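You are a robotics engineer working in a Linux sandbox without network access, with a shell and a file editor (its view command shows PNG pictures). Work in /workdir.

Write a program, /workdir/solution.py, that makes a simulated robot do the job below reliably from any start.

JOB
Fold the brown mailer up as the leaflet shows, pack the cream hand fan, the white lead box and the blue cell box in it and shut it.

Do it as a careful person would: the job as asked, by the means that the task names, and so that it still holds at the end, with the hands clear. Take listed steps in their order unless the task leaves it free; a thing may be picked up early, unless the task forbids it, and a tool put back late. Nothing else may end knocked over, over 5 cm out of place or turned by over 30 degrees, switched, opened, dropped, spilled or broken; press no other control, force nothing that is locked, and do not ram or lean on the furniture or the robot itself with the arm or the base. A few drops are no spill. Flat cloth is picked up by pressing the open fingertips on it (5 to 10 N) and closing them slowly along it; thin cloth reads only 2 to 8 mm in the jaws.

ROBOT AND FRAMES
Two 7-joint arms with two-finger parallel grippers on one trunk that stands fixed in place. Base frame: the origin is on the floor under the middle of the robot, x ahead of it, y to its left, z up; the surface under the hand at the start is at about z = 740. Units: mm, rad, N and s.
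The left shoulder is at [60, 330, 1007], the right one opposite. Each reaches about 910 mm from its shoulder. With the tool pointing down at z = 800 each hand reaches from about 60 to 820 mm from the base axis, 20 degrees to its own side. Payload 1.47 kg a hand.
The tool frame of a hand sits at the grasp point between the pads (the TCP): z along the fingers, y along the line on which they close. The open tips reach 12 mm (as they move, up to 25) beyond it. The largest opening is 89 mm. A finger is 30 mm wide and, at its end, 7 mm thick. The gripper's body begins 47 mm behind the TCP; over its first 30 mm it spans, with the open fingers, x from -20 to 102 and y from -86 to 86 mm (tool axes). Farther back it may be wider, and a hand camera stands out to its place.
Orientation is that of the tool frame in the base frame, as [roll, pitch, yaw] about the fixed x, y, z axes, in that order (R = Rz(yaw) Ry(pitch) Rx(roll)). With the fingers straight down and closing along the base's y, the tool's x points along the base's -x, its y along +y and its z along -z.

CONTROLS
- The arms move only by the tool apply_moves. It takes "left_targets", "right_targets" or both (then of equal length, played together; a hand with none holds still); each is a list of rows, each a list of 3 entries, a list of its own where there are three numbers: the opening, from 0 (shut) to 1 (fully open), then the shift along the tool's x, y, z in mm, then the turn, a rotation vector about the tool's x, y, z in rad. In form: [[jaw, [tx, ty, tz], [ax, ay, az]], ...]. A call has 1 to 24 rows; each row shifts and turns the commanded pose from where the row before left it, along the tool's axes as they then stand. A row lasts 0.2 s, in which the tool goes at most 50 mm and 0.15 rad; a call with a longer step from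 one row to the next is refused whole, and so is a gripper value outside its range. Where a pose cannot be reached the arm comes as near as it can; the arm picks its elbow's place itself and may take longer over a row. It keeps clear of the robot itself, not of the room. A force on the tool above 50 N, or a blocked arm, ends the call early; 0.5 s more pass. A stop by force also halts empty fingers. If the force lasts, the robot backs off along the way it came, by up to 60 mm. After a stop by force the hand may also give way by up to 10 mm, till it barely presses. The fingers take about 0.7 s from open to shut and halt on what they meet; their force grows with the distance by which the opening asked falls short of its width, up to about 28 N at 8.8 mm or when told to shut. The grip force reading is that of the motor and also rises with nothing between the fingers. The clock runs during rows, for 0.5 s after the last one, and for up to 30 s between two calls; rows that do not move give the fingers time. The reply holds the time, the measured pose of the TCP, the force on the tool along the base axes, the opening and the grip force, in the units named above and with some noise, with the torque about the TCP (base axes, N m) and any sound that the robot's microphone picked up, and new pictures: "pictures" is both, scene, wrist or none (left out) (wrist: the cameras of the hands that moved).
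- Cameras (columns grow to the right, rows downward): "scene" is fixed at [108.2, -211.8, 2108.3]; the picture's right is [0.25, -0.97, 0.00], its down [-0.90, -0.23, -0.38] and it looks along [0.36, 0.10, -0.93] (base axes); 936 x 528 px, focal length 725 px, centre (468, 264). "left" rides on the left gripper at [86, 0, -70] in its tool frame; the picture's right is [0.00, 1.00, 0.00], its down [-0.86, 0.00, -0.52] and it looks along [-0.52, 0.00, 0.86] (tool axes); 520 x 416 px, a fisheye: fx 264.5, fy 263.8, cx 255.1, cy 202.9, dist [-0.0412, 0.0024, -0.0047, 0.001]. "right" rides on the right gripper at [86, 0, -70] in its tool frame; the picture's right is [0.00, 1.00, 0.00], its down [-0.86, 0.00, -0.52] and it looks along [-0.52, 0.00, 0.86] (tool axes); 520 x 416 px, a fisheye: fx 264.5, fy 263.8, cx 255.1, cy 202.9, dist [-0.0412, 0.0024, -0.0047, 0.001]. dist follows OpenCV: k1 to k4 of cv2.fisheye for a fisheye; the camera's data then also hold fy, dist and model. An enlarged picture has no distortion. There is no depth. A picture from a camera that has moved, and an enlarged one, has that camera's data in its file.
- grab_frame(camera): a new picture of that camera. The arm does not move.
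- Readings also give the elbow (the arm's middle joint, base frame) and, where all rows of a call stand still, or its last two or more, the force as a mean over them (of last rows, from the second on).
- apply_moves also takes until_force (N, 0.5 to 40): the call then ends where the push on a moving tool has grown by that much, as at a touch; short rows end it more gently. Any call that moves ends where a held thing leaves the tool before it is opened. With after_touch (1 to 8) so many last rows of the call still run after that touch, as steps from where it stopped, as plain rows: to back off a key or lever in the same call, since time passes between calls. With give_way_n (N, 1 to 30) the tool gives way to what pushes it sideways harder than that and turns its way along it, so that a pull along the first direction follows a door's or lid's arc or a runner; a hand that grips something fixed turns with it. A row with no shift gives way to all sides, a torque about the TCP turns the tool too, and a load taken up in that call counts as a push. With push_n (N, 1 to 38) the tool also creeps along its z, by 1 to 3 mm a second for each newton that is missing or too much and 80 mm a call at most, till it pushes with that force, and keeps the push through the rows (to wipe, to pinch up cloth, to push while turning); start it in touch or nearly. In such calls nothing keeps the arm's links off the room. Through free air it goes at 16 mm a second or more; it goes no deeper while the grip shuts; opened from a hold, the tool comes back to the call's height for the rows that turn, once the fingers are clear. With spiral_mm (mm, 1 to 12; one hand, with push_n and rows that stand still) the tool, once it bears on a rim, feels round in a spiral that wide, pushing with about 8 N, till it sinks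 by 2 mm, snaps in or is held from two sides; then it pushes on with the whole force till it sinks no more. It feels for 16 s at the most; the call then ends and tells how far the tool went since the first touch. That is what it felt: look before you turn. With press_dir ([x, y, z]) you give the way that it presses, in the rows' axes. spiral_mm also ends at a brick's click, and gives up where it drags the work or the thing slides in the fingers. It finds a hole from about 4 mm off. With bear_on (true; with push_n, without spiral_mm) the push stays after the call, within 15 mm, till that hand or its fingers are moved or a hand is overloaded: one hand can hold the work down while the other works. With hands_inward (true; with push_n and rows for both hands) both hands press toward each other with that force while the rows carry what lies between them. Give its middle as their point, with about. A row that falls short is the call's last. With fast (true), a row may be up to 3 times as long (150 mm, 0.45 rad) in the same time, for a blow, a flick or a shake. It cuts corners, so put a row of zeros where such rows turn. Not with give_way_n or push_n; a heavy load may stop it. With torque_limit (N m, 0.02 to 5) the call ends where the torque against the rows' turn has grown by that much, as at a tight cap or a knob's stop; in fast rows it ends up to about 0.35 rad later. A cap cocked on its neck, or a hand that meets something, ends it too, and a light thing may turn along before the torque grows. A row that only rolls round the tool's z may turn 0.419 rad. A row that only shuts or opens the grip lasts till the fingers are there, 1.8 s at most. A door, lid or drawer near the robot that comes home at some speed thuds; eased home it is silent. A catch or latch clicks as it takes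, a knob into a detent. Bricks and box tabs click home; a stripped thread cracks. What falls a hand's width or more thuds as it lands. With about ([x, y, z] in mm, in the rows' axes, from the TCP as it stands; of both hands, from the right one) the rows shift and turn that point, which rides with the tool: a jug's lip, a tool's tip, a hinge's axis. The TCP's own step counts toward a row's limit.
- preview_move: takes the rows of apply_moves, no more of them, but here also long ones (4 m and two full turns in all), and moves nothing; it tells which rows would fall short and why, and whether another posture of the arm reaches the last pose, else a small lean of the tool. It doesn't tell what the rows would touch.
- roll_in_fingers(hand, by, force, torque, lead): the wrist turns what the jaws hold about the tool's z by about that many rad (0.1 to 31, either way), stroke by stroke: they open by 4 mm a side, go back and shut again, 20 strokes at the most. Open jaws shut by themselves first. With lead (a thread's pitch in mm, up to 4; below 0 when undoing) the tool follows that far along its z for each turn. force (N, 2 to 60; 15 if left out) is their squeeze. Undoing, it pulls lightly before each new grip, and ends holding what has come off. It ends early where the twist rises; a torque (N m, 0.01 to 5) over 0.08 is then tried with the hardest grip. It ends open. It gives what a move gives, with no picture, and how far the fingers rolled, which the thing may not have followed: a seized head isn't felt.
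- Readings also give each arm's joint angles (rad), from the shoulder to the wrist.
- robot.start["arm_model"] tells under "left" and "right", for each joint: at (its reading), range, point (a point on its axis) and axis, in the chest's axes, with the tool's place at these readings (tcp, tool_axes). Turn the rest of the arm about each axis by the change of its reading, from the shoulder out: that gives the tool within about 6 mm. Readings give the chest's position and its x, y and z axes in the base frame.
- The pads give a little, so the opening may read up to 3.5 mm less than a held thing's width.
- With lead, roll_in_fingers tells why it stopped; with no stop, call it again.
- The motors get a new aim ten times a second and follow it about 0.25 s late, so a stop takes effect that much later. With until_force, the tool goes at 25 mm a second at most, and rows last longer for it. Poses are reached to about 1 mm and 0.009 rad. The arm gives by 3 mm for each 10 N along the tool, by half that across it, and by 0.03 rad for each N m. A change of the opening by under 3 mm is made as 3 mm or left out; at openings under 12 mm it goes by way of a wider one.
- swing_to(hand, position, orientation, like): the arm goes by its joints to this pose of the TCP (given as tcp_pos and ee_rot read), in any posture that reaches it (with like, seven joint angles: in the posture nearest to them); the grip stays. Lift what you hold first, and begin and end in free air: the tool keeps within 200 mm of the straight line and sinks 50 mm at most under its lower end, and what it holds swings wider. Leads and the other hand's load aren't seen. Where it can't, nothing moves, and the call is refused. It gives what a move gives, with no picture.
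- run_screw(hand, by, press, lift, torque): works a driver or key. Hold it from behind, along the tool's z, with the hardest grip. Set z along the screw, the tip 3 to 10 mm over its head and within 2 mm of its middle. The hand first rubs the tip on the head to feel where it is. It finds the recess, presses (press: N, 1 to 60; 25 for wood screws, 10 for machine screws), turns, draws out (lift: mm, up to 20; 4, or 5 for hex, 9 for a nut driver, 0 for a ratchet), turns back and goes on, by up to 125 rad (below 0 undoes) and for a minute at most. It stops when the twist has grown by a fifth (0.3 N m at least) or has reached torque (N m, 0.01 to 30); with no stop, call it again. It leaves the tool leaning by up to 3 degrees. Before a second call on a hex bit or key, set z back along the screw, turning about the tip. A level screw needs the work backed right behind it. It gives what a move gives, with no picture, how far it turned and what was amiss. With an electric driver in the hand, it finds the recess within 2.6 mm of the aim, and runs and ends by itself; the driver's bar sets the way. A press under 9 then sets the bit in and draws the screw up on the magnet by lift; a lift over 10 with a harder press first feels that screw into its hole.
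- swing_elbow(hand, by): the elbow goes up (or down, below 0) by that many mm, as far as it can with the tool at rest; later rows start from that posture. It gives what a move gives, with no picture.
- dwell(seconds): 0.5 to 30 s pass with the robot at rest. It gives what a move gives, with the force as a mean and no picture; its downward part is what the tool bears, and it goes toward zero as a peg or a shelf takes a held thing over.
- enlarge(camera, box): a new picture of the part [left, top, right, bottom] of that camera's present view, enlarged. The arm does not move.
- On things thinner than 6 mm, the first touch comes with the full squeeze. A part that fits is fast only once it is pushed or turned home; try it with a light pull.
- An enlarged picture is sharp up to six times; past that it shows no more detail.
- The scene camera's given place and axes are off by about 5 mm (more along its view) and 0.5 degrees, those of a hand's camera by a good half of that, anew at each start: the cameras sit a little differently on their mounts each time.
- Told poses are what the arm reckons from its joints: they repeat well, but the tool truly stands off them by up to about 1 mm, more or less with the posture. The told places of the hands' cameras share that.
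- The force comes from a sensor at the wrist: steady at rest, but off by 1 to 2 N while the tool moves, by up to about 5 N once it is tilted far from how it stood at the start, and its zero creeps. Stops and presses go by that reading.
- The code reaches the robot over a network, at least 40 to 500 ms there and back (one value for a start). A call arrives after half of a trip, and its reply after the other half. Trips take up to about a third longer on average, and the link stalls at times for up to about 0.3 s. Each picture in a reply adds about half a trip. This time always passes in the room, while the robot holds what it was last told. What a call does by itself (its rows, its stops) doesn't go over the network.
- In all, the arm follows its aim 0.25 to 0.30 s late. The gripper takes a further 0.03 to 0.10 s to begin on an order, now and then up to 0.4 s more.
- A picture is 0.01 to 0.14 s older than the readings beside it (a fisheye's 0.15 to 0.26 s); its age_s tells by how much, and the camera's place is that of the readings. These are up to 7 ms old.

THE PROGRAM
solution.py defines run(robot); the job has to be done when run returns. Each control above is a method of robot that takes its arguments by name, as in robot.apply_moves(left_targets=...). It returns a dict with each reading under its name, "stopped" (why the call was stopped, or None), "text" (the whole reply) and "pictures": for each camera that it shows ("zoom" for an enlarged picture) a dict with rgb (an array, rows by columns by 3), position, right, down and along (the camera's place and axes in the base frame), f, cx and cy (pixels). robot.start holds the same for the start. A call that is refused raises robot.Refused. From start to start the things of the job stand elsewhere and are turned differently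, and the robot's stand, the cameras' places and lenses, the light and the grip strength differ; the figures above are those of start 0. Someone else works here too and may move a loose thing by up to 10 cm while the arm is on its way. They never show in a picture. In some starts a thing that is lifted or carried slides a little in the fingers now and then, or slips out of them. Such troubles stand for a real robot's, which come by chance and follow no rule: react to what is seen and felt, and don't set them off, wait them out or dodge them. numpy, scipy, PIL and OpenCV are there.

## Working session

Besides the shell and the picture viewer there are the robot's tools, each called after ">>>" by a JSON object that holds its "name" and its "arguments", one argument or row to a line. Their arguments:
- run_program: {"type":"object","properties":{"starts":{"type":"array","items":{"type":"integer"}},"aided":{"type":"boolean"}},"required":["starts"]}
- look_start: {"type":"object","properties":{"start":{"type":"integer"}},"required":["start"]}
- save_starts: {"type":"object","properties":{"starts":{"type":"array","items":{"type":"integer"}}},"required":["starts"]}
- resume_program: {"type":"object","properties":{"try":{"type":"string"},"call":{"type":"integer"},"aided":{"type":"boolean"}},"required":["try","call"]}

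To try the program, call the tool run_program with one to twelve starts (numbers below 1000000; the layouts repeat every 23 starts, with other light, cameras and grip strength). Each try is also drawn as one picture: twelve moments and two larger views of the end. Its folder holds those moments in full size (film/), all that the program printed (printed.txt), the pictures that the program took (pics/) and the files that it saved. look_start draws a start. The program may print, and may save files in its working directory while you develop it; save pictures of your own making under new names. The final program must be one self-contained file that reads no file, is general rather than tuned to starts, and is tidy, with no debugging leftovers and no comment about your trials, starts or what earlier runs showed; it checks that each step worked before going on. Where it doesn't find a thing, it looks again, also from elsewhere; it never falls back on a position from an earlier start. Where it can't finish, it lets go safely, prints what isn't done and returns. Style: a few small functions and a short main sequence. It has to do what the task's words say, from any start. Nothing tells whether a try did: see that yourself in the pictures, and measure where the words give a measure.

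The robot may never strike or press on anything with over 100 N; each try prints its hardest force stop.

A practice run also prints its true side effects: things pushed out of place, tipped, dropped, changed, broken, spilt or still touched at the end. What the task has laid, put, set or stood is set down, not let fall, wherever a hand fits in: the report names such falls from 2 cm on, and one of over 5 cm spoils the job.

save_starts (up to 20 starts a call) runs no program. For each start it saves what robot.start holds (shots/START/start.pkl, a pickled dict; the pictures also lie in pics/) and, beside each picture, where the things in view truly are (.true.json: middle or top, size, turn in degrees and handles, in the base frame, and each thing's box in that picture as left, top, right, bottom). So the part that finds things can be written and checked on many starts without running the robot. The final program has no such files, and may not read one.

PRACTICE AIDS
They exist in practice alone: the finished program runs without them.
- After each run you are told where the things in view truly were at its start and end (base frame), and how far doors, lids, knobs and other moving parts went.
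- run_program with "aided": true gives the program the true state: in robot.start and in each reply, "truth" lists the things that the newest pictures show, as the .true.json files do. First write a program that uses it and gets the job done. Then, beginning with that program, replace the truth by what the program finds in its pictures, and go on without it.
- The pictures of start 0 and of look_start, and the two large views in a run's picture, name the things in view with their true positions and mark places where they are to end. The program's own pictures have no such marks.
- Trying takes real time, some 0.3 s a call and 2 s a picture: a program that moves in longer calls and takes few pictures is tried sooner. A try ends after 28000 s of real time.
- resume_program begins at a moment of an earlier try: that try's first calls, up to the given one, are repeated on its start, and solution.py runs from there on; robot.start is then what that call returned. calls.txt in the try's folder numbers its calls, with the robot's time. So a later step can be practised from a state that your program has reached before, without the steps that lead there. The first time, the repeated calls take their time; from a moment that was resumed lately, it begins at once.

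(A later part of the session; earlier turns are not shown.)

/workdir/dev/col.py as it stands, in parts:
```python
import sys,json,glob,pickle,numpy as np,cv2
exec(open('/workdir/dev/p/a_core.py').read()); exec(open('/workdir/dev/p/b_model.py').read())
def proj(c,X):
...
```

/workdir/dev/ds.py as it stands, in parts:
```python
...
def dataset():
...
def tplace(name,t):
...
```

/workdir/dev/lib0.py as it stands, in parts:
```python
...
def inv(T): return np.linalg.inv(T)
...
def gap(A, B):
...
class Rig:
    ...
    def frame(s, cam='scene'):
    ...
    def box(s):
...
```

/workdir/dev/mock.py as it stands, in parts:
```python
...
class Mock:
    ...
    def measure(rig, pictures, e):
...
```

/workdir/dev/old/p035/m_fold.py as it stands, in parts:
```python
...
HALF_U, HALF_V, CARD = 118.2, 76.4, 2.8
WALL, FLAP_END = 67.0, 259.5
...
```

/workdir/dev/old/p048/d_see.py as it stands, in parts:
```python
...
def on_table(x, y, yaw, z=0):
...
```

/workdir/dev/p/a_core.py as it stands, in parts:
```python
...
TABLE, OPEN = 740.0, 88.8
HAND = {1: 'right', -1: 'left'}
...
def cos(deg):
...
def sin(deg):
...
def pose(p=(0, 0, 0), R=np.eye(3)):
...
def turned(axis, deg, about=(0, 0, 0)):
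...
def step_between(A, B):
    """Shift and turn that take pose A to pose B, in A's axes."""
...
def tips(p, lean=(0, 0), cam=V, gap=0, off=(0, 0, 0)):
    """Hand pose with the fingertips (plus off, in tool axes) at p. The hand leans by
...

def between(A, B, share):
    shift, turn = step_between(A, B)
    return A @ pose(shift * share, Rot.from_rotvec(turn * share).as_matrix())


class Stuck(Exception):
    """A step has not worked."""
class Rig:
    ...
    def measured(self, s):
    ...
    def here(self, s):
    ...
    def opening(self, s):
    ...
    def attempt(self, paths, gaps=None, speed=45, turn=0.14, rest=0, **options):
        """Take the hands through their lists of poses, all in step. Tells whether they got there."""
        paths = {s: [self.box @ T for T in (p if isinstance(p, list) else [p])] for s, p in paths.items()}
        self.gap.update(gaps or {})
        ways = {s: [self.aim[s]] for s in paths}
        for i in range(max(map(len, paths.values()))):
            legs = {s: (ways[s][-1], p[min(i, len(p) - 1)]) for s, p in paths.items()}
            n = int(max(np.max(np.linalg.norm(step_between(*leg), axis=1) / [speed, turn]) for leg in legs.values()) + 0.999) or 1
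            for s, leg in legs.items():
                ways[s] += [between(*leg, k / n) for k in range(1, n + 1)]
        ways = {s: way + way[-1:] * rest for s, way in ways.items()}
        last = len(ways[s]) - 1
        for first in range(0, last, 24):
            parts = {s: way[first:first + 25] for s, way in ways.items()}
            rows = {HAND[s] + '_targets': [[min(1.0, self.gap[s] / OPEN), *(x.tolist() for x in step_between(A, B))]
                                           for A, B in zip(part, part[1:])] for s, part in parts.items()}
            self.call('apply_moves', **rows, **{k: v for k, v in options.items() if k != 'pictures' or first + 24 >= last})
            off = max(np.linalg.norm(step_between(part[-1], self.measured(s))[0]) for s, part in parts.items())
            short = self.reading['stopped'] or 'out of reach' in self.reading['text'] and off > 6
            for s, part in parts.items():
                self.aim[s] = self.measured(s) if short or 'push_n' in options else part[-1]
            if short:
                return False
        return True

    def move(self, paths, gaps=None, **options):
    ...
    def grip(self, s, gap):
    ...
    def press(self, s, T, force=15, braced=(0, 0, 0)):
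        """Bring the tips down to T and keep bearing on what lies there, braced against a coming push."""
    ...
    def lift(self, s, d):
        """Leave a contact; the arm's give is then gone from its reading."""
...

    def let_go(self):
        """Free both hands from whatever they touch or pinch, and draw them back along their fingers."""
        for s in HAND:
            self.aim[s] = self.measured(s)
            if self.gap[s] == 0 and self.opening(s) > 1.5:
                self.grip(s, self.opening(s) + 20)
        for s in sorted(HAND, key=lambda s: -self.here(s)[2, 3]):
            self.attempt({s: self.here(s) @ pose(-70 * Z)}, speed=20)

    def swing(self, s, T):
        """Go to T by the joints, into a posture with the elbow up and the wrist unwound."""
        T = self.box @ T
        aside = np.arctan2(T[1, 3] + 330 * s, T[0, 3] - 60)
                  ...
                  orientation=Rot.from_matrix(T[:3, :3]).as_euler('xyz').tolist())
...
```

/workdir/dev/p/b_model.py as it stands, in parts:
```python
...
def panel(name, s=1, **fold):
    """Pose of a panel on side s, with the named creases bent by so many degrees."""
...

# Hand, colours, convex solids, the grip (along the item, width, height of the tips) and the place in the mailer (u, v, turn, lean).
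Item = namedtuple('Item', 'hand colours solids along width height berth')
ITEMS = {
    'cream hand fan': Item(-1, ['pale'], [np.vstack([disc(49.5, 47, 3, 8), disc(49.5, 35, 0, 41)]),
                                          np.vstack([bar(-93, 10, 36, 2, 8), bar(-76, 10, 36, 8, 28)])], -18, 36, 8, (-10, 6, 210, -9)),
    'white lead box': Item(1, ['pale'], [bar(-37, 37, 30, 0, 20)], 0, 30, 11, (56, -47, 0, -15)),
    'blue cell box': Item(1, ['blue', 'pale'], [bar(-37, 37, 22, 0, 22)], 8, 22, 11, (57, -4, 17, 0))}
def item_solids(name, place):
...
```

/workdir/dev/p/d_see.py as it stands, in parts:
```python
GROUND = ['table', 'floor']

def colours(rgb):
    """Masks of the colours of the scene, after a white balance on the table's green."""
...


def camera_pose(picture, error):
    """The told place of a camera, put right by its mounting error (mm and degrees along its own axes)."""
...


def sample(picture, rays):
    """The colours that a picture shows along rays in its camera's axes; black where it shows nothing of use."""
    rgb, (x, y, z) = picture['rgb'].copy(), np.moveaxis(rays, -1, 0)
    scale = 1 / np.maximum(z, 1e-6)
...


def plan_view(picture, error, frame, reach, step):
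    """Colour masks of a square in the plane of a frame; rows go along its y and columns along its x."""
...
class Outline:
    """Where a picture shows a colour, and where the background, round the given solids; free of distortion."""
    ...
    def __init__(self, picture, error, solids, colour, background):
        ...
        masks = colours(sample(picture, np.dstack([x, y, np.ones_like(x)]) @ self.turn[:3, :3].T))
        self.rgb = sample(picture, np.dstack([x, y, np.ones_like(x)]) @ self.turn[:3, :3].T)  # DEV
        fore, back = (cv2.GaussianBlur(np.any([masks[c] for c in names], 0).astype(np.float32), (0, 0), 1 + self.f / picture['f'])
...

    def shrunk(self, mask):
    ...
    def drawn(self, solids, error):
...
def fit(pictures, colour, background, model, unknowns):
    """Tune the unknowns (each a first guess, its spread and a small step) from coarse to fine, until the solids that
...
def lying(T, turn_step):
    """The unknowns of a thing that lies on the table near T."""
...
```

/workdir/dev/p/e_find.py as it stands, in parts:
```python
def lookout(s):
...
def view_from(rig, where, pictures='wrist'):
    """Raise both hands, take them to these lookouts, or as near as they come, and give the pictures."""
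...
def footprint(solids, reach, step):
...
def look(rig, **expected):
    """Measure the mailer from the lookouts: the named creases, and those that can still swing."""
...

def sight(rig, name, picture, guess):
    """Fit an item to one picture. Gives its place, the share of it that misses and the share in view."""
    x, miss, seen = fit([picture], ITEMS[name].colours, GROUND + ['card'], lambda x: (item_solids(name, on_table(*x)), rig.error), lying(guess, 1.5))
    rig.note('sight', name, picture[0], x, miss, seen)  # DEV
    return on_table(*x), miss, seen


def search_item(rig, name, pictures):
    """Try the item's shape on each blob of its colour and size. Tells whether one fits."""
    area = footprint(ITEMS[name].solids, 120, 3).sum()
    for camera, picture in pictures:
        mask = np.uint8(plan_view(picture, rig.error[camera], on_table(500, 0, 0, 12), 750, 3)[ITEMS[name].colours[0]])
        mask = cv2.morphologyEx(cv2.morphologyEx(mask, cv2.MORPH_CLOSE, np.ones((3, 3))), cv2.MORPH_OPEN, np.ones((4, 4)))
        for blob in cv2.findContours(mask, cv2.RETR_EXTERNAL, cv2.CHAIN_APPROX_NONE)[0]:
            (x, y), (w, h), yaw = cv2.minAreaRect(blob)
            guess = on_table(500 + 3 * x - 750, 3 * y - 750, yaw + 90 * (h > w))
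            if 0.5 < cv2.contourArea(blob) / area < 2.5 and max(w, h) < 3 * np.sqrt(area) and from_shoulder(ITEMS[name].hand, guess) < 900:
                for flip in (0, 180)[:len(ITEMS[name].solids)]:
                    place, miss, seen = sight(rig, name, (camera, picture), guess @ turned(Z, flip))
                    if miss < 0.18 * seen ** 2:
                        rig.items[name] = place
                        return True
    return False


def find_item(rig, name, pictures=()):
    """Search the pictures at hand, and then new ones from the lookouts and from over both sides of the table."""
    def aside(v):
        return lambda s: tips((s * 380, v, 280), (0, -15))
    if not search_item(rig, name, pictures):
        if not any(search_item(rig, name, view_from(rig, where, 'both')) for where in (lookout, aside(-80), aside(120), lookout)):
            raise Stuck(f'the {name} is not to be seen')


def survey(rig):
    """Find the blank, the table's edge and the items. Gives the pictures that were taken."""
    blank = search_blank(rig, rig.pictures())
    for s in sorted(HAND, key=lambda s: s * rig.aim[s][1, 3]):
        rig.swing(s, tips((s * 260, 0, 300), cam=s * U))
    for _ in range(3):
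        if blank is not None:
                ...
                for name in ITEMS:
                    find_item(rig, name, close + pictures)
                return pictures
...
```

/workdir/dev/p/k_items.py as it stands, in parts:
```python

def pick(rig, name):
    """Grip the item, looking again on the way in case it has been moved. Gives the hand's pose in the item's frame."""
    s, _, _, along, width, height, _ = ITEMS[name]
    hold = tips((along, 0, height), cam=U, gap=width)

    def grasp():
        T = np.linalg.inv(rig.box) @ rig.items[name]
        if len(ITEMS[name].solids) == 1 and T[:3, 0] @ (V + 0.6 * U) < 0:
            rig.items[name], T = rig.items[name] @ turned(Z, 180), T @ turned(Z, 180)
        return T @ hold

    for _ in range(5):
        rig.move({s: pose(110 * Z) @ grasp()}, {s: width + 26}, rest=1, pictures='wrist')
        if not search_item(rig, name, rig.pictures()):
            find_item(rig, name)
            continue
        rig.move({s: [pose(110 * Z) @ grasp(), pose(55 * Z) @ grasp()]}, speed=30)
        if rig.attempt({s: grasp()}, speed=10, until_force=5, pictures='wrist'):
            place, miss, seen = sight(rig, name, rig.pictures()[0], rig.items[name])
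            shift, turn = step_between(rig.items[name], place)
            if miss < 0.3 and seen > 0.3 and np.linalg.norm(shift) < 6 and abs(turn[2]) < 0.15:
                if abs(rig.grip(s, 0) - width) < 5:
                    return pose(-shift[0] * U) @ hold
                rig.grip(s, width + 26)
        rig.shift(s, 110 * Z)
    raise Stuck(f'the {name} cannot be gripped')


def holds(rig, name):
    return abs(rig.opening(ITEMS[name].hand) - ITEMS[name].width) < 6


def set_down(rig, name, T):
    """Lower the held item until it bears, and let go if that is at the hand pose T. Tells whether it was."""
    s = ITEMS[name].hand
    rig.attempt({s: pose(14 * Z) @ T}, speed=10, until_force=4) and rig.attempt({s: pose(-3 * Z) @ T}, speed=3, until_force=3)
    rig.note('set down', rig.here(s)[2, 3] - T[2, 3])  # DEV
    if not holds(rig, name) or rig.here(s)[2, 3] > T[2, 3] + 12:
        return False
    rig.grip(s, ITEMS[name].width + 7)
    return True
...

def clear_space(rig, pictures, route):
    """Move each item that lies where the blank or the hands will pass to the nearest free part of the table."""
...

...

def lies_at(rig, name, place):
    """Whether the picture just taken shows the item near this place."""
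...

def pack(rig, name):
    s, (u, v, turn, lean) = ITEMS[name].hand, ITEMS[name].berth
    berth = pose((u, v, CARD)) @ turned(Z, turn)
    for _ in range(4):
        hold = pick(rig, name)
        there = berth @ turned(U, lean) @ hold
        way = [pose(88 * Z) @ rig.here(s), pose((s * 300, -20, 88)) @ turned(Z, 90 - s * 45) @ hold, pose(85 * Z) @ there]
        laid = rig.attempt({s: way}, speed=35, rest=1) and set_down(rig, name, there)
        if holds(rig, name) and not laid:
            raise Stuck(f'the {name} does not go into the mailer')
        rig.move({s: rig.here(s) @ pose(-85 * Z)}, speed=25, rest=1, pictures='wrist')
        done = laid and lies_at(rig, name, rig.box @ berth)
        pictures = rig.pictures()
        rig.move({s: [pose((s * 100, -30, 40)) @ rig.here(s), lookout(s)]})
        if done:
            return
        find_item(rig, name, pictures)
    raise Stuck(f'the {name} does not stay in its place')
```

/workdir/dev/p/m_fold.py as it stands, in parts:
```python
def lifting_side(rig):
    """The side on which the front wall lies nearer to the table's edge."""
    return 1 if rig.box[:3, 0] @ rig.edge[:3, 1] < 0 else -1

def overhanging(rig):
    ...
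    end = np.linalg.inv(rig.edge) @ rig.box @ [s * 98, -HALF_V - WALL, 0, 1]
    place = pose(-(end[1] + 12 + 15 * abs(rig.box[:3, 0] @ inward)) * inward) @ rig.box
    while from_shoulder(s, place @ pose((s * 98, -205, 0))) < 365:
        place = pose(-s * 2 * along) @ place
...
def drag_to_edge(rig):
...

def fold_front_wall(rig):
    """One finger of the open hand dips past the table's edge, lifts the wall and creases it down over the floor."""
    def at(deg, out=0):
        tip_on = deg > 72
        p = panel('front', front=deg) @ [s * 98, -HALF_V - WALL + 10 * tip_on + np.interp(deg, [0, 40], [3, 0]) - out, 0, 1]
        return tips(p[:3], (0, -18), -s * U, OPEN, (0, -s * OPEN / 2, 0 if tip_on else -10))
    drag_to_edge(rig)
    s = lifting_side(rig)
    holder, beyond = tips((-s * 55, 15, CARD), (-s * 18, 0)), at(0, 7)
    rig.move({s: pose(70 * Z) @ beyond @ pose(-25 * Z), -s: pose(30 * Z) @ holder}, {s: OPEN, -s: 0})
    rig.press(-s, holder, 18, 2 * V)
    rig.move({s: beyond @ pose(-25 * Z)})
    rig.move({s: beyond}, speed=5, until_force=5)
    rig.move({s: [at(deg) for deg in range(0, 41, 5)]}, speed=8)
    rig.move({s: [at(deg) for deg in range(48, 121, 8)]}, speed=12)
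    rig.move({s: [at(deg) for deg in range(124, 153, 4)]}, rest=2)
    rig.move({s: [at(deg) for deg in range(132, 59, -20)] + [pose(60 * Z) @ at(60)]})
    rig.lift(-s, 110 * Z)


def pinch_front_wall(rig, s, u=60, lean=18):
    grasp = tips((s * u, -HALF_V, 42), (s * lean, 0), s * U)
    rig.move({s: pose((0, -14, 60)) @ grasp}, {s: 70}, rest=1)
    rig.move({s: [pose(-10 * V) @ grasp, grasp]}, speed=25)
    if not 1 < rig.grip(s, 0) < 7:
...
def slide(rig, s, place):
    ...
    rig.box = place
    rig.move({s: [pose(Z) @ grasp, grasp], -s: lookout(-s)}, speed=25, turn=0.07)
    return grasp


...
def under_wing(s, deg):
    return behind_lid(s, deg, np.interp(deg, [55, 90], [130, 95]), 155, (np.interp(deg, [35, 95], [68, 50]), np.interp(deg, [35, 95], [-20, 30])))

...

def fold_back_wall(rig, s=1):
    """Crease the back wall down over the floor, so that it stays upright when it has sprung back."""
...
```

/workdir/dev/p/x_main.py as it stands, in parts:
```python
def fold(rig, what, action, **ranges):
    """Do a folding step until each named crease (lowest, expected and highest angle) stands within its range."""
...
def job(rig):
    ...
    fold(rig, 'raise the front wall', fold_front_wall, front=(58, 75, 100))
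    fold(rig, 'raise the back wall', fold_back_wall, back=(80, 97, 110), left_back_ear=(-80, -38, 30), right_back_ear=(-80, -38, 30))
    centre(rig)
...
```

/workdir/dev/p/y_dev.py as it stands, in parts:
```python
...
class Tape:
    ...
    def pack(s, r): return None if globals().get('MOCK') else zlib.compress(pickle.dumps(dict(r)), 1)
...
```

View /workdir/dev/sheet.png

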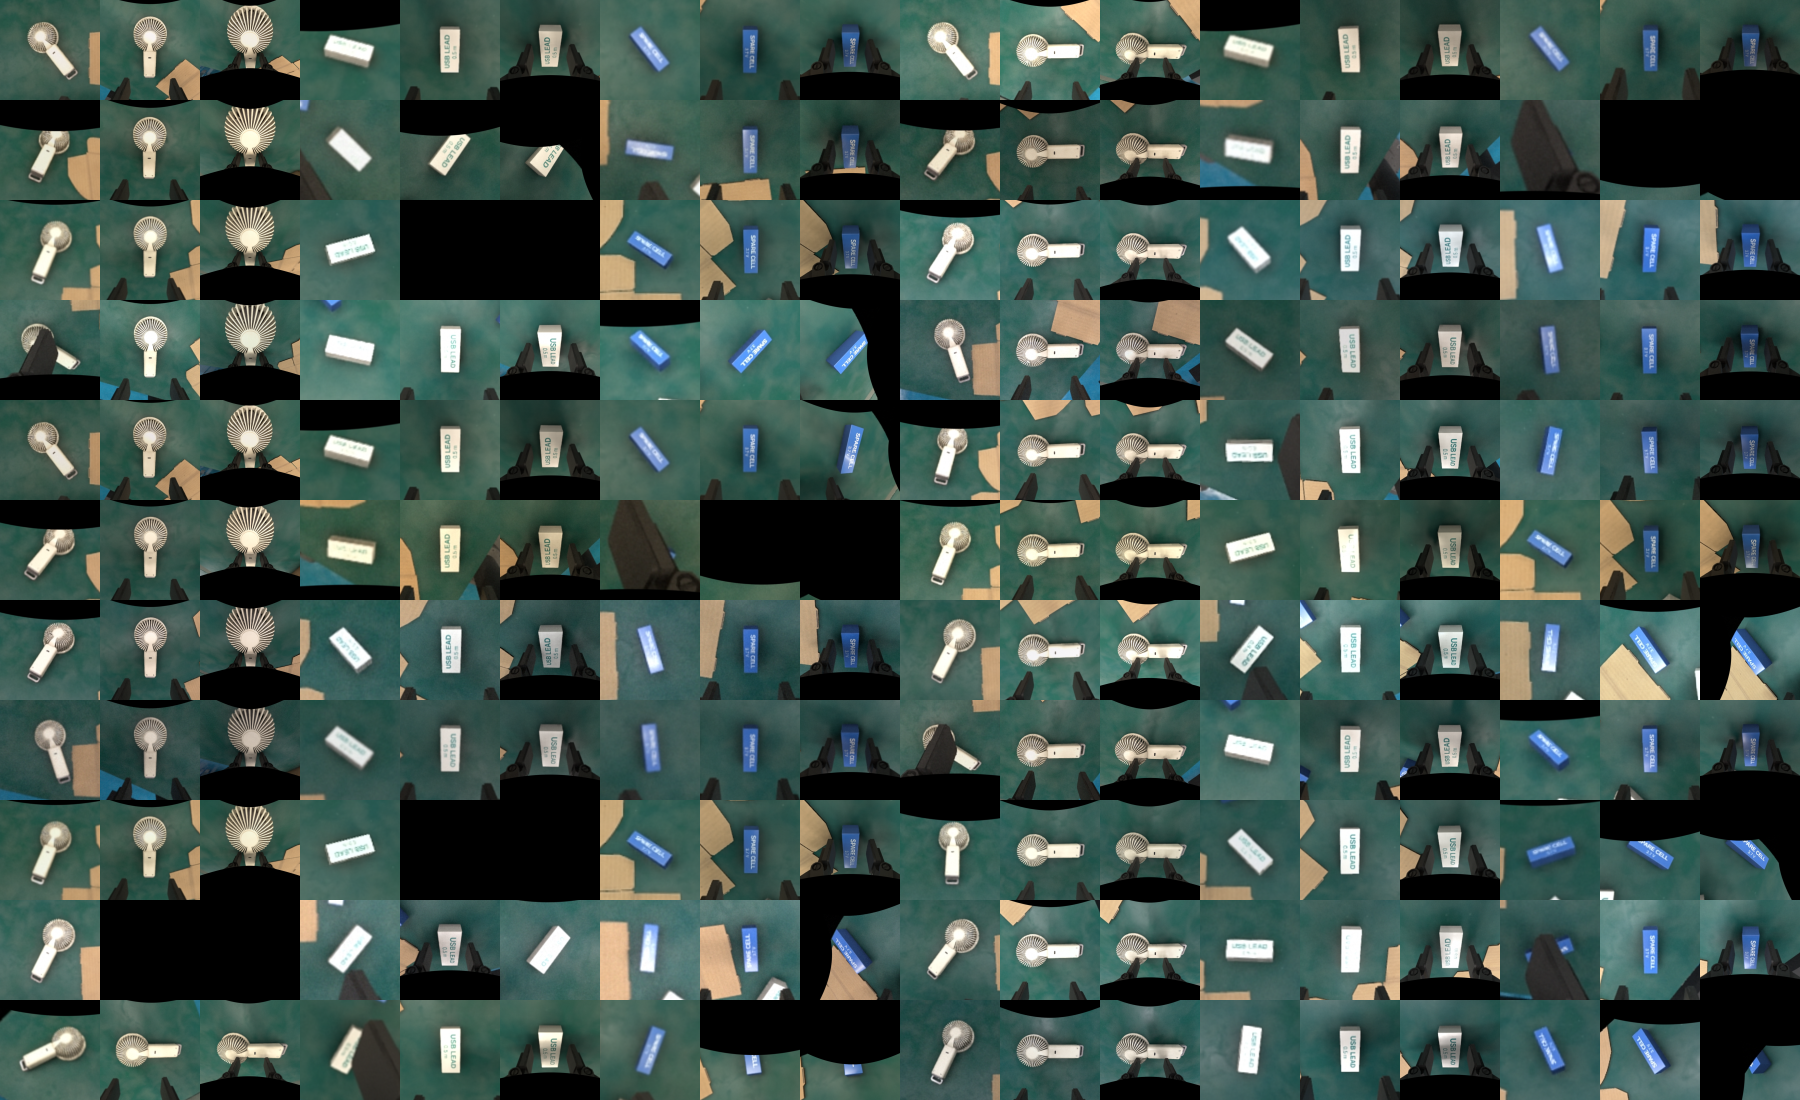

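```bash
cd /workdir; mkdir -p dev/old/p054; cp dev/p/*.py dev/old/p054/; python3 - <<'E'
import re
p='/workdir/dev/p/d_see.py'; s=open(p).read()
a=s.index('def colours'); b=s.index('def camera_pose')
s=s[:a]+'''def balanced(rgb):
    """A picture with its tint and brightness set so that the table's green is the same in any light."""
    r, g, b = np.float32(rgb).transpose(2, 0, 1)
    green = (r < 0.75 * g - 3) & (b < 1.1 * g) & (g > 30)
    cast, level = (np.median(b[green] / g[green]) / 0.87, np.median(g[green])) if green.mean() > 0.02 else (1, 100)
    return np.float32(np.dstack([r * cast ** 0.6, g, b / cast]) * 100 / level)


def colours(rgb):
    """Masks of the colours of the scene."""
    r, g, b = cv2.GaussianBlur(rgb, (0, 0), 0.8).transpose(2, 0, 1)
    blue = (b > 1.15 * g + 4) & (b + r > 1.95 * g)
    ground = (r < 0.84 * g - 3) & (b + r < 1.9 * g)
    card = (r > 1.07 * g) & (g > 1.22 * b + 2) & (r < 1.6 * g) & (g < 1.8 * b)
    return {'table': ground & (b < 1.08 * g), 'floor': ground & (b > 1.12 * g), 'card': card, 'blue': blue,
            'pale': (r > 0.88 * g) & (r < 1.25 * g) & (r > 110) & ~card & ~blue}


'''+s[b:]
s=s.replace("picture['rgb'].copy(), np.moveaxis","balanced(picture['rgb']), np.moveaxis")
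s=s.replace("self.rgb = sample(picture, np.dstack([x, y, np.ones_like(x)]) @ self.turn[:3, :3].T)  # DEV","self.rgb = np.uint8(np.clip(sample(picture, np.dstack([x, y, np.ones_like(x)]) @ self.turn[:3, :3].T), 0, 255))  # DEV")
open(p,'w').write(s)

p='/workdir/dev/p/b_model.py'; s=open(p).read()
print(s[s.index('# Hand, colours'):])
p='/workdir/dev/p/e_find.py'; s=open(p).read()
a=s.index('def sight'); b=s.index('def find_item')
s=s[:a]+'''def sight(rig, name, picture, guess):
    """Fit an item to one picture. Gives its place, the share of it that misses and the share in view."""
    own = ITEMS[name].colours
    x, miss, seen = fit([picture], own, [c for c in (*GROUND, 'card', 'blue') if c not in own],
                        lambda x: (item_solids(name, on_table(*x)), rig.error), lying(guess, 1.5))
    rig.note('sight', name, picture[0], x, miss, seen)  # DEV
    return on_table(*x), miss, seen


def blobs(rig, name, camera, picture):
    """First guesses at an item: patches of its colour and size that the table or the card surrounds."""
    item, plan = ITEMS[name], plan_view(picture, rig.error[camera], on_table(500, 0, 0, 12), 750, 3)
    area, mask = footprint(item.solids, 120, 3).sum(), np.uint8(np.any([plan[c] for c in item.colours], 0))
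    mask = cv2.morphologyEx(cv2.morphologyEx(mask, cv2.MORPH_CLOSE, np.ones((3, 3))), cv2.MORPH_OPEN, np.ones((4, 4)))
    for blob in cv2.findContours(mask, cv2.RETR_EXTERNAL, cv2.CHAIN_APPROX_NONE)[0]:
        (x, y), (w, h), yaw = cv2.minAreaRect(blob)
        if 0.5 < cv2.contourArea(blob) / area < 2.5 and max(w, h) < 3.3 * np.sqrt(area):
            inside, near = (cv2.drawContours(np.zeros_like(mask), [blob], 0, 1, width) > 0 for width in (-1, 12))
            blue = plan['blue'][inside].mean() > 0.15
            if blue == ('blue' in item.colours) and (plan['table'] | plan['card'])[near & ~inside].mean() > 0.4:
                for flip in (0, 180)[:len(item.solids)]:
                    yield on_table(500 + 3 * x - 750, 3 * y - 750, yaw + 90 * (h > w) + flip)


def search_item(rig, name, pictures, within=900):
    """Take the best fit of the item that lies on the table and near enough to its last place. Tells whether there is one."""
    last, fits = rig.items.get(name, rig.box), []
    for camera, picture in pictures:
        for guess in blobs(rig, name, camera, picture):
            away = np.linalg.norm(step_between(last, guess)[0])
            if away < within and step_between(rig.edge, guess)[0][1] > 0:
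                place, miss, seen = sight(rig, name, (camera, picture), guess)
                if miss < 0.25 and seen > 0.6:
                    fits.append((miss + (1 - seen) / 2 + away / 2000, place))
    if fits:
        rig.items[name] = min(fits, key=lambda found: found[0])[1]
    return bool(fits)


'''+s[b:]
open(p,'w').write(s)
E
cat > dev/c2.py <<'E'
exec(open('/workdir/dev/ds.py').read())
D=dataset(); EDGE=[350,200,300,300,300,350,400,300,350,300,200,300,300,400,350,350,300,300,450,350,300,300,300]
part=int(sys.argv[1]); sel=sys.argv[2] if len(sys.argv)>2 else ''
class G:
    def note(s,*a): s.notes.append(a)
for k,(run,d) in enumerate(D.items()):
    if k%2!=part or not re.search(sel,run): continue
    n=int(run.split('start')[1])%23
    g=G(); g.error=d['err']; g.edge=on_table(EDGE[n],0,-90) if n!=18 else on_table(450*cos(45),450*sin(45),-45)
    sv=[s for s in d['shots'] if 'scene' in s['pics']][:3]; tr=sv[-1]['truth']; m=tr['brown mailer']; g.box=on_table(*m['centre'][:2],m['yaw'])
    pics=[p for s in sv[::-1] for p in sorted(s['pics'].items())]
    out=run; t0=time.time()
    def errs(name,P,t):
        sh,tu=step_between(tplace(name,t),P); a=np.degrees(tu[2])
        if 'fan' not in name: a=(a+90)%180-90
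        return np.linalg.norm(sh),a
    for name in ITEMS:
        g.items={}; g.notes=[]; ok=search_item(g,name,pics)
        acc=[(errs(name,on_table(*a[3]),tr[name]),a) for a in g.notes if a[4]<0.25 and a[5]>0.6]
        bad=[f"FP({a[2][0]} {a[3]} {a[4]:.2f} {a[5]:.2f})" for (e,an),a in acc if e>20 or abs(an)>20]
        out+=f" | {name[:4]} "+(("%.0f/%.0f"%errs(name,g.items[name],tr[name])) if ok else 'NONE')+f" n{len(acc)}/{len(g.notes)} "+' '.join(bad)
    out+=f' {time.time()-t0:.0f}s ||'
    for s in d['shots']:
        for name,item in ITEMS.items():
            cam=HAND[item.hand]
            if s['who'] in('job','pick') and cam in s['pics'] and 90<s['z'][cam]<150 and name in s['truth']:
                P=s['pics'][cam]; t=s['truth'][name]
                if np.linalg.norm(P['position'][:2]-np.array(t['centre'][:2]))<130 and t.get('tilt',0)<8:
                    g.items={name:tplace(name,t)}; g.notes=[]
                    ok=search_item(g,name,[(cam,P)],160)
                    mi=min([a[4] for a in g.notes] or [9])
                    out+=f" {name[0]}"+(("%.0f/%.0f"%errs(name,g.items[name],t)) if ok else f"NONE@{s['i']}")+f"({mi:.2f})"
    print(out,flush=True)
E
(python3 dev/c2.py 0 > /tmp/a0 2>&1 &) ; python3 dev/c2.py 1 > /tmp/a1 2>&1; sleep 8; sort /tmp/a0 /tmp/a1
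```

```text
# Hand, colours, convex solids, the grip (along the item, width, height of the tips) and the place in the mailer (u, v, turn, lean).
Item = namedtuple('Item', 'hand colours solids along width height berth')
ITEMS = {
    'cream hand fan': Item(-1, ['pale'], [np.vstack([disc(49.5, 47, 3, 8), disc(49.5, 35, 0, 41)]),
                                          np.vstack([bar(-93, 10, 36, 2, 8), bar(-76, 10, 36, 8, 28)])], -18, 36, 8, (-10, 6, 210, -9)),
    'white lead box': Item(1, ['pale'], [bar(-37, 37, 30, 0, 20)], 0, 30, 11, (56, -47, 0, -15)),
    'blue cell box': Item(1, ['blue', 'pale'], [bar(-37, 37, 22, 0, 22)], 8, 22, 11, (57, -4, 17, 0))}


def item_solids(name, place):
    return [corners @ place.T for corners in ITEMS[name].solids]

053_start1 | crea 1/0 n4/12  | whit 3/1 n8/9 FP(r [ 781.8 -123.7   93.3] 0.16 0.76) | blue 2/-0 n4/4  5s || c0/0(0.02) w0/0(0.04) b0/-0(0.05)
053_start15 | crea 1/1 n6/14  | whit 15/-0 n6/6 FP(r [700.8 437.5  94.8] 0.11 0.63) | blue 15/-0 n6/6  6s || w2/0(0.01) b0/-0(0.06) c2/0(0.02) w1/0(0.03) b1/0(0.05) b0/-0(0.05)
053_start6 | crea 2/1 n8/22  | whit 1/-0 n5/6  | blue 1/-0 n8/8  7s || c1/0(0.02) b1/-0(0.04)
053_start8 | crea 8/1 n6/18  | whit 1/0 n10/15 FP(l [479.4 256.9  21.5] 0.15 0.84) FP(l [479.4 261.9  25.1] 0.12 0.79) | blue 1/-1 n6/7  7s || c1/-0(0.02) c0/-0(0.02) w1/-0(0.04) b0/-1(0.05) b0/-1(0.05) b1/-0(0.04)
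054_start1 | crea 1/0 n4/14  | whit 3/1 n9/10 FP(r [ 781.9 -123.8   93. ] 0.16 0.75) FP(s [381.8 404.1  33.2] 0.24 0.85) | blue 2/-0 n4/4  6s || c1/-0(0.03) w1/0(0.06) b1/-0(0.05) b1/0(0.04) c0/0(0.03) w1/-0(0.05) b1/-1(0.05)
054_start2 | crea 1/1 n6/16  | whit 3/0 n7/10  | blue 12/-0 n3/3  5s || w1/1(0.06) bNONE@15(9.00) c2/-0(0.02) w2/-1(0.04) b3/-0(0.06) b1/-0(0.03)
054_start3 | crea 1/1 n7/16  | whit 1/0 n8/13  | blue 0/-1 n5/5  5s || c2/-1(0.03) w2/-0(0.06) w1/-0(0.03) b1/-1(0.05) c2/-0(0.02) w0/-0(0.04) b2/-0(0.05)
054_start4 | crea 2/0 n6/12 FP(l [ 445.2  399.9 -166.7] 0.22 0.71) | whit 3/-0 n8/9 FP(l [870.2 274.9  92.4] 0.12 0.60) | blue 3/1 n6/6  4s || w2/0(0.03) b2/1(0.06) c2/-0(0.01) w1/1(0.05) w2/1(0.06)
054_start6 | crea 1/1 n9/22 FP(l [1036.3 -174.7  -24.4] 0.24 0.68) | whit 1/-0 n5/6  | blue 1/0 n7/7  5s || c0/0(0.02) b2/-0(0.04)
054_start7 | crea 2/0 n6/16  | whit 2/0 n6/10  | blue 2/1 n6/6  6s || b2/1(0.05) w2/0(0.00) b2/1(0.06)
055_start115 | crea 12/1 n7/18  | whit 1/-1 n7/9  | blue 1/0 n5/6  6s || c1/0(0.03) w1/-0(0.07) bNONE@19(9.00) b2/0(0.05)
055_start116 | crea 1/0 n5/16  | whit 10/1 n9/9 FP(s [ 351.4 -294.2   35.4] 0.09 0.73) FP(r [ 780.1 -124.    93.7] 0.15 0.85) | blue 2/-0 n4/4  6s || c0/1(0.04) w1/1(0.03) b2/-0(0.06)
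055_start117 | crea 1/0 n6/12  | whit 2/2 n6/7 FP(r [548.1 358.  178. ] 0.22 0.94) | blue 3/-1 n3/3  4s || c2/0(0.04) w1/-0(0.05) bNONE@19(9.00) b1/-1(0.06)
055_start118 | crea 3/0 n7/16  | whit 2/0 n8/11  | blue 1/-0 n5/5  6s || c1/0(0.04) w2/0(0.05) wNONE@23(9.00) b2/-0(0.05)
055_start119 | crea 3/-0 n7/16  | whit 2/-0 n7/8 FP(l [875.2 272.1  92.8] 0.13 0.63) | blue 1/0 n5/5  4s || c1/1(0.05) w1/-0(0.01) wNONE@23(9.00) b1/0(0.04)
055_start120 | crea 2/0 n9/18 FP(l [ 733.7  383.9 -179.6] 0.23 0.73) FP(r [993.   77.8 177.3] 0.24 0.68) | whit 1/-0 n9/12 FP(r [ 931.3 -106.2   92.6] 0.12 0.69) | blue 2/1 n5/5  6s || c1/1(0.05) w1/-0(0.03) b2/-0(0.04)
055_start121 | crea 1/1 n7/20  | whit 3/2 n5/6  | blue 1/0 n8/8  5s || c1/1(0.06) w1/1(0.01) b2/0(0.04)
055_start122 | crea 3/0 n4/12  | whit 5/1 n8/9  | blue 13/0 n7/7  4s || c3/1(0.05) w2/1(0.11) bNONE@19(9.00) b1/1(0.04)
055_start123 | crea 12/1 n3/10  | whit 3/1 n10/13 FP(l [477.7 255.9  22.6] 0.20 0.94) FP(l [476.5 259.5  28.4] 0.14 0.74) | blue 16/-0 n8/8  6s || c0/1(0.07) w1/0(0.05) b2/-0(0.04)
055_start124 | crea 3/-0 n10/20 FP(l [698.2 407.3 187.4] 0.17 0.80) FP(l [ 935.2 -118.1  -24.1] 0.22 0.67) | whit 3/-0 n10/10 FP(s [ 862.3 -539.5  179. ] 0.08 0.64) FP(r [867.8 -79.9  94.3] 0.24 0.95) FP(s [ 863.2 -539.   179.4] 0.08 0.64) | blue 5/0 n8/8  5s || c1/0(0.04) w1/-1(0.07) b3/-1(0.04) b3/-0(0.04)
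055_start125 | crea 1/1 n5/12 FP(r [ 857.2 -130.7 -190.5] 0.23 0.78) | whit 1/-0 n7/8  | blue 2/-3 n7/7  5s || c1/1(0.03) w1/-1(0.02) b1/-0(0.04)
055_start126 | crea 10/1 n6/16  | whit 1/0 n7/9 FP(l [311.8 -57.7 102.1] 0.24 0.71) FP(l [576.9 368.2 155.1] 0.12 0.74) FP(r [ 926.2 -186.7   88.7] 0.15 0.85) | blue 1/0 n8/8  5s || c2/0(0.03) w0/0(0.05) b2/1(0.05) b2/0(0.06)
```

```bash
cd /workdir; python3 - <<'E'
p='/workdir/dev/p/e_find.py'; s=open(p).read()
a=s.index('def search_item'); b=s.index('def survey')
s=s[:a]+'''def search_item(rig, name, pictures, within):
    """Take the best fit of the item on the working part of the table, near enough to its last place. Tells whether there is one."""
    last, fits = rig.items.get(name, rig.box), []
    for camera, picture in pictures:
        for guess in blobs(rig, name, camera, picture):
            taken = any(apart(guess, place) < 45 for other, place in rig.items.items() if other != name)
            if apart(guess, last) < within and 0 < step_between(rig.edge, guess)[0][1] < 540 and not taken:
                place, miss, seen = sight(rig, name, (camera, picture), guess)
                if miss < 0.25 and seen > 0.6:
                    fits.append((miss + (1 - seen) / 2 + apart(guess, last) / 2000 + 0.1 * (camera == 'scene'), place))
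    if fits:
        rig.items[name] = min(fits, key=lambda found: found[0])[1]
    return bool(fits)


def find_item(rig, name, pictures=()):
    """Search the pictures at hand, and then new ones from the lookouts and from over both sides of the table."""
    def aside(v):
        return lambda s: tips((s * 380, v, 280), (0, -15))
    if not search_item(rig, name, pictures, 650):
        if not any(search_item(rig, name, view_from(rig, where, 'both'), 650) for where in (lookout, aside(-80), aside(120), outer_lookout)):
            raise Stuck(f'the {name} is not to be seen')


def shows(rig, name, place):
    """Whether the picture just taken has the item's own colour over enough of this place."""
    (camera, picture), solids, own = rig.pictures()[0], item_solids(name, place), ITEMS[name].colours[:1]
    view = Outline(picture, rig.error[camera], solids, own, [c for c in (*GROUND, 'card', 'blue', 'pale') if c not in own])
    wanted = view.shrunk(view.drawn(solids, rig.error[camera]))
    rig.note('shows', (wanted * view.shown).sum() / (wanted.sum() + 1), wanted.sum())  # DEV
    return (wanted * view.shown).sum() > 0.45 * wanted.sum()


'''+s[b:]
s=s.replace("find_item(rig, name, close + pictures)","find_item(rig, name, pictures)")
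open(p,'w').write(s)

p='/workdir/dev/p/a_core.py'; s=open(p).read()
s=s.replace('''def between(A''','''def apart(A, B):
    return np.linalg.norm(A[:3, 3] - B[:3, 3])


def between(A''')
s=s.replace("off = max(np.linalg.norm(step_between(part[-1], self.measured(s))[0]) for","off = max(apart(part[-1], self.measured(s)) for")
a=s.index('    def let_go'); b=s.index('    def swing')
s=s[:a]+'''    def holds(self, s):
        return self.gap[s] == 0 and self.opening(s) > 12

    def let_go(self):
        """Set down what is carried, free both hands and draw them back along their fingers."""
        for s in HAND:
            self.aim[s] = self.measured(s)
            if self.holds(s):
                self.attempt({s: pose((20 - self.here(s)[2, 3]) * Z) @ self.here(s)}, speed=5, until_force=4)
            if self.gap[s] == 0 and self.opening(s) > 1.5:
                self.grip(s, self.opening(s) + 16)
        for s in sorted(HAND, key=lambda s: -self.here(s)[2, 3]):
            self.attempt({s: self.here(s) @ pose(-70 * Z)}, speed=20)

'''+s[b:]
open(p,'w').write(s)

p='/workdir/dev/p/k_items.py'; s=open(p).read()
a=s.index('def pick'); b=s.index('def clear_space')
s=s[:a]+'''def pick(rig, name):
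    """Grip the item, looking again on the way in case it has been moved. Gives the hand's pose in the item's frame."""
    s, _, solids, along, width, height, _ = ITEMS[name]
    hold = tips((along, 0, height), cam=U, gap=width)

    def grasp():
        if len(solids) == 1 and (np.linalg.inv(rig.box) @ rig.items[name])[:3, 0] @ (V + 0.6 * U) < 0:
            rig.items[name] = rig.items[name] @ turned(Z, 180)
        return np.linalg.inv(rig.box) @ rig.items[name] @ hold

    for _ in range(5):
        wide = width + (12 if inside(rig, name) else 26)
        rig.move({s: pose(110 * Z) @ grasp()}, {s: wide}, rest=1, pictures='wrist')
        if not search_item(rig, name, rig.pictures(), 160):
            find_item(rig, name)
            continue
        rig.move({s: [pose(110 * Z) @ grasp(), pose(55 * Z) @ grasp()]}, speed=30)
        if rig.attempt({s: grasp()}, speed=10, until_force=5, pictures='wrist'):
            place, miss, seen = sight(rig, name, rig.pictures()[0], rig.items[name])
            shift, turn = step_between(rig.items[name], place)
            if inside(rig, name) or miss < 0.35 and seen > 0.3 and np.linalg.norm(shift) < 7 and abs(turn[2]) < 0.15:
                if 15 < rig.grip(s, 0) < width + 5:
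                    return hold
                rig.grip(s, wide)
        rig.shift(s, 110 * Z)
    raise Stuck(f'the {name} cannot be gripped')


def inside(rig, name):
    return np.all(np.abs(step_between(rig.box, rig.items[name])[0][:2]) < [HALF_U, HALF_V])


def carry(rig, name, way, T):
    """Take the held item along a way and lower it until it bears; let go if that is near the hand pose T. Tells whether it was."""
    s, width = ITEMS[name].hand, rig.opening(ITEMS[name].hand)
    if not (rig.attempt({s: way}, speed=35, rest=1) and rig.holds(s)):
        return False
    if rig.attempt({s: pose(14 * Z) @ T}, speed=10, until_force=4):
        rig.attempt({s: pose(-3 * Z) @ T}, speed=3, until_force=3)
    rig.note('set down', rig.here(s)[2, 3] - T[2, 3])  # DEV
    if not rig.holds(s) or rig.here(s)[2, 3] > T[2, 3] + 12:
        return False
    rig.grip(s, width + 7)
    return True


def park(rig, name, place):
    s = ITEMS[name].hand
    for _ in range(3):
        pick(rig, name)
        there = pose(step_between(rig.box, place)[0] - step_between(rig.box, rig.items[name])[0]) @ rig.here(s)
        if carry(rig, name, [pose(30 * Z) @ rig.here(s), pose(30 * Z) @ there], there):
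            rig.items[name] = pose(place[:3, 3], rig.items[name][:3, :3])
            return rig.shift(s, 110 * Z)
        rig.let_go()
    raise Stuck(f'the {name} cannot be set aside')


'''+s[b:]
a=s.index('def lies_at')
s=s[:a]+'''def pack(rig, name):
    """Lay the item in its place; one that does not go down there is put back and gripped anew."""
    s, (u, v, turn, lean) = ITEMS[name].hand, ITEMS[name].berth
    berth = pose((u, v, CARD)) @ turned(Z, turn)
    for _ in range(4):
        hold = pick(rig, name)
        start, there = rig.here(s), berth @ turned(U, lean) @ hold
        way = [pose(88 * Z) @ start, pose((s * 300, -20, 88)) @ turned(Z, 90 - s * 45) @ hold, pose(85 * Z) @ there]
        laid = carry(rig, name, way, there)
        if rig.holds(s) and not carry(rig, name, way[::-1], start):
            raise Stuck(f'the {name} can be neither packed nor put back')
        rig.move({s: rig.here(s) @ pose(-85 * Z)}, speed=25, rest=1, pictures='wrist')
        done = laid and shows(rig, name, rig.box @ berth)
        pictures = rig.pictures()
        rig.move({s: [pose((s * 100, -30, 40)) @ rig.here(s), lookout(s)]})
        if done:
            rig.items[name] = rig.box @ berth
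            return
        look(rig)
        find_item(rig, name, rig.pictures() + pictures)
    raise Stuck(f'the {name} does not stay in its place')
'''
open(p,'w').write(s)

p='/workdir/dev/p/m_fold.py'; s=open(p).read()
s=s.replace('''    """The side on which the front wall lies nearer to the table's edge."""
    return 1 if rig.box[:3, 0] @ rig.edge[:3, 1] < 0 else -1''','''    """The side on which the front wall lies nearer to the table's edge; if it is about level, that of the farther arm."""
    return 1 if rig.box[:3, 0] @ rig.edge[:3, 1] < np.clip(rig.box[1, 3] / 1000, -0.06, 0.06) else -1''')
s=s.replace('''    place = pose(-(end[1] + 12 + 15 * abs(rig.box[:3, 0] @ inward)) * inward) @ rig.box
''','''    room = np.interp(rig.edge[:3, 3] @ inward, [210, 260], [12, 18])
    place = pose(-(end[1] + room + 15 * abs(rig.box[:3, 0] @ inward)) * inward) @ rig.box
''')
a=s.index('def fold_front_wall'); b=s.index('def pinch_front_wall')
s=s[:a]+'''def fold_front_wall(rig):
    """One finger of the open hand dips past the table's edge, feels for the wall, lifts it and creases it down over the floor."""
    def at(deg, deeper=0):
        tip_on = deg > 72
        p = panel('front', front=deg) @ [s * 98, -HALF_V - WALL + 10 * tip_on + deeper, 0, 1]
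        return tips(p[:3], (0, -18), -s * U, OPEN, (0, -s * OPEN / 2, 0 if tip_on else -10))
    drag_to_edge(rig)
    s = lifting_side(rig)
    holder, beyond = tips((-s * 25, 42, CARD + 6), (-s * 25, 0), -s * U, 64), at(0, -4)
    rig.move({s: pose(70 * Z) @ beyond @ pose(-25 * Z), -s: pose(30 * Z) @ holder}, {s: OPEN, -s: 64})
    rig.press(-s, holder, 20, 2 * V)
    rig.move({s: beyond @ pose(-25 * Z)})
    rig.move({s: beyond}, speed=5, until_force=5)
    rig.attempt({s: at(0, 12)}, speed=1.5, until_force=3)
    felt = rig.here(s)[1, 3] - at(0)[1, 3]
    rig.note('felt', felt)  # DEV
    rig.move({s: [at(deg, np.interp(deg, [15, 45], [felt + 1, 1])) for deg in range(5, 41, 5)]}, speed=8)
    rig.move({s: [at(deg) for deg in range(48, 121, 8)]}, speed=12)
    rig.move({s: [at(deg) for deg in range(124, 153, 4)]}, rest=2)
    rig.move({s: [at(deg) for deg in range(132, 59, -20)] + [pose(60 * Z) @ at(60)]})
    rig.lift(-s, 110 * Z)


'''+s[b:]
s=s.replace('''    rig.move({s: [pose(Z) @ grasp, grasp], -s: lookout(-s)}, speed=25, turn=0.07)
    return grasp
''','''    rig.move({s: [pose(Z) @ grasp, grasp], -s: lookout(-s)}, speed=25, turn=0.07, rest=2, pictures='wrist')
    measure(rig, rig.pictures(), {'front': 90, 'back': rig.fold['back'], 'lid': rig.fold['lid']})
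    rig.fold['front'] = 70
    return rig.here(s)
''')
s=s.replace("np.interp(deg, [55, 90], [130, 95])","np.interp(deg, [50, 90], [130, 88])")
s=s.replace("def fold_back_wall(rig, s=1):","def fold_back_wall(rig, s):")
open(p,'w').write(s)

p='/workdir/dev/p/x_main.py'; s=open(p).read()
s=s.replace("    fold(rig, 'raise the back wall', fold_back_wall, back","    sides = iter((1, -1, 1))\n    fold(rig, 'raise the back wall', lambda rig: fold_back_wall(rig, next(sides)), back")
open(p,'w').write(s)
E
sed -i "s/^SNAP = .*/SNAP = ('raise_lid',)/" dev/p/y_dev.py; dev/mk; cat dev/mock.py | head -80
```

```text
import sys, pickle, json, glob, numpy as np, importlib.util, io, contextlib
from scipy.spatial.transform import Rotation as Rot
sys.path.insert(0, '/workdir/dev')
from lib0 import fk, ik, LO, HI, pose
EDGES = dict(zip(range(23), [350,200,300,300,300,350,400,300,350,300,200,300,300,400,350,350,300,300,450,350,300,300,300]))
class Mock:
    class Refused(Exception): pass
    def __init__(s, n):
        s.start = pickle.load(open(f'/workdir/shots/{n}/start.pkl', 'rb')); s.tr = {}
        for f in glob.glob(f'/workdir/shots/{n}/pics/*.true.json'):
            for v in json.load(open(f)).values():
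                if isinstance(v, list): s.tr.update({x['name']: x for x in v})
        s.q = {h: np.array(s.start[h + '_joint angles']) for h in ('left', 'right')}
        s.T = {h: pose(s.start[h + '_tcp_pos'], Rot.from_euler('xyz', s.start[h + '_ee_rot']).as_matrix()) for h in s.q}
        s.gap = {h: 88.8 for h in s.q}; s.t = 0; s.n = 0; s.bad = {}; s.log = []
    def names(s):
        f = sys._getframe(); names = []
        while f:
            if f.f_code.co_filename.endswith('solution.py'): names.append((f.f_code.co_name, f.f_lineno, f.f_locals))
            f = f.f_back
        return [n for n in names if n[0] not in ('f', 'call', 'move', 'attempt', 'shift', 'grip', 'press', 'bear', 'lift', 'swing')]
    def reply(s):
        s.n += 1; N = s.names(); width = next((s.m.ITEMS[n[2]['name']].width for n in N if n[0] in ('pick', 'park', 'pack')), 3)
        r = dict(time=s.t, stopped=None, text='', pictures=s.start['pictures'], heard='click, click')
        for h in s.q:
            r[h + '_tcp_pos'] = s.T[h][:3, 3].tolist(); r[h + '_ee_rot'] = Rot.from_matrix(s.T[h][:3, :3]).as_euler('xyz').tolist()
            r[h + '_finger_gap'] = s.gap[h] or width; r[h + '_contact_force'] = [0, 0, 0.]; r[h + '_joint angles'] = s.q[h].tolist()
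        return r
    def solve(s, h, key):
        q, e = ik(h, s.T[h], s.q[h], np.array([0, 0.2, -0.2, 0, 0, 0, 0]), 25)
        if q[3] < 0.45: q2 = q.copy(); q2[1] -= 0.3; q2[3] = 1.0; q, e = ik(h, s.T[h], q2, np.array([0, 0.2, -0.2, 0, 0, 0, 0]), 25)
        s.q[h] = q; m = np.minimum(q - LO, HI - q)
        why = 'reach' if e > 0.01 else f'J{m.argmin()+1}' if m.min() < 0.08 else 'straight' if q[3] < 0.6 else None
        if why: s.bad.setdefault(f'{key} {h[0]} {why}', 0); s.bad[f'{key} {h[0]} {why}'] += 1
    def apply_moves(s, left_targets=None, right_targets=None, **kw):
        rows = {h: r for h, r in (('left', left_targets), ('right', right_targets)) if r}; key = '%s:%d' % s.names()[0][:2]
        for i in range(len(next(iter(rows.values())))):
            for h, r in rows.items():
                j, d, w = r[i]; assert np.linalg.norm(d) <= 50.01 and np.linalg.norm(w) <= 0.1501 and 0 <= j <= 1
                s.T[h] = s.T[h] @ pose(d, Rot.from_rotvec(w).as_matrix()); s.gap[h] = j * 88.8; s.solve(h, key)
            s.t += 0.2; s.log.append((key, dict(s.T), dict(s.gap), dict(s.q)))
        s.t += 0.7
        return s.reply()
    def swing_to(s, hand, position, orientation, like=None):
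        s.T[hand] = pose(position, Rot.from_euler('xyz', orientation).as_matrix()); s.q[hand] = ik(hand, s.T[hand], like)[0]; s.solve(hand, 'swing'); s.t += 4
        return s.reply()
    def __getattr__(s, k): return lambda **a: s.reply()
def load():
    sp = importlib.util.spec_from_file_location('solution', '/workdir/solution.py'); m = importlib.util.module_from_spec(sp); sp.loader.exec_module(m); m.MOCK = True; return m
def play(m, n):
    r = Mock(n); r.m = m; b = r.tr['brown mailer']; yaw = -45 if n == 18 else -90
    def place(k): x = r.tr[k]; return m.on_table(*x['centre'][:2], x['yaw'] + 90 * ('fan' in k))
    def measure(rig, pictures, e):
        if any(x[0] == 'drag_to_edge' for x in r.names()): rig.box = m.overhanging(rig)
        rig.fold.update(e); return True
    def item(rig, k, p): rig.items.setdefault(k, place(k)); return True
    m.search_blank = lambda *a: place('brown mailer'); m.calibrate = lambda *a: True; m.measure = measure; m.search_item = item
    m.find_edge = lambda *a: m.on_table(0, 0, yaw) @ m.pose(EDGES[n] * m.V); m.sight = lambda rig, k, p, g, *a, **b: (g, 0, 1)
    m.votes = lambda rig, p, frame, reach, step, *a: np.float32(np.add.outer(frame[:3, 1] @ rig.edge[:3, 1] * np.arange(-reach, reach + 1, step), frame[:3, 0] @ rig.edge[:3, 1] * np.arange(-reach, reach + 1, step)) + (frame - rig.edge)[:3, 3] @ rig.edge[:3, 1] > 0)
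    out = io.StringIO()
    with contextlib.redirect_stdout(out): m.run(r)
    return r, out.getvalue()
if __name__ == '__main__':
    m = load()
    for n in map(int, sys.argv[1:]):
        r, out = play(m, n); print(n, EDGES[n], f'{r.t:.0f}s {r.n} calls', sum('park' in l for l in m.DevRig.me.lines) // 2, 'parked', r.bad, out[:out.index('[')])
```

```bash
cd /workdir/dev; sed -i "s/def item(rig, k, p):/def item(rig, k, p, w):/; s/m.search_item = item$/m.search_item = item; m.shows = lambda *a: True; m.SNAP = ()/; s/in ('pick', 'park', 'pack')/in ('pick', 'park', 'pack', 'carry')/" mock.py; (timeout 550 python3 mock.py 0 1 2 3 4 5 6 7 8 9 10 > /tmp/m0 2>&1 &); timeout 550 python3 mock.py 11 12 13 14 15 16 17 19 20 21 22 > /tmp/m1 2>&1; sleep 5; cat /tmp/m0 /tmp/m1 | cut -c1-330
```

```text
0 350 428s 236 calls 0 parked {} 
1 200 485s 275 calls 1 parked {'pinch_front_wall:711 l J4': 2} 
2 300 441s 246 calls 0 parked {} 
3 300 452s 255 calls 1 parked {} 
4 300 473s 265 calls 1 parked {} 
5 350 441s 246 calls 0 parked {} 
6 400 439s 244 calls 1 parked {} 
7 300 453s 256 calls 1 parked {} 
8 350 441s 246 calls 0 parked {} 
9 300 462s 256 calls 1 parked {} 
10 200 473s 267 calls 1 parked {} 
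11 300 456s 256 calls 1 parked {} 
12 300 438s 246 calls 0 parked {} 
13 400 451s 255 calls 1 parked {} 
14 350 452s 255 calls 1 parked {} 
15 350 443s 246 calls 0 parked {} 
16 300 452s 253 calls 1 parked {} 
17 300 452s 256 calls 1 parked {} 
19 350 452s 255 calls 1 parked {} 
20 300 454s 256 calls 1 parked {} 
21 300 455s 256 calls 1 parked {} 
22 300 478s 266 calls 1 parked {} 
```

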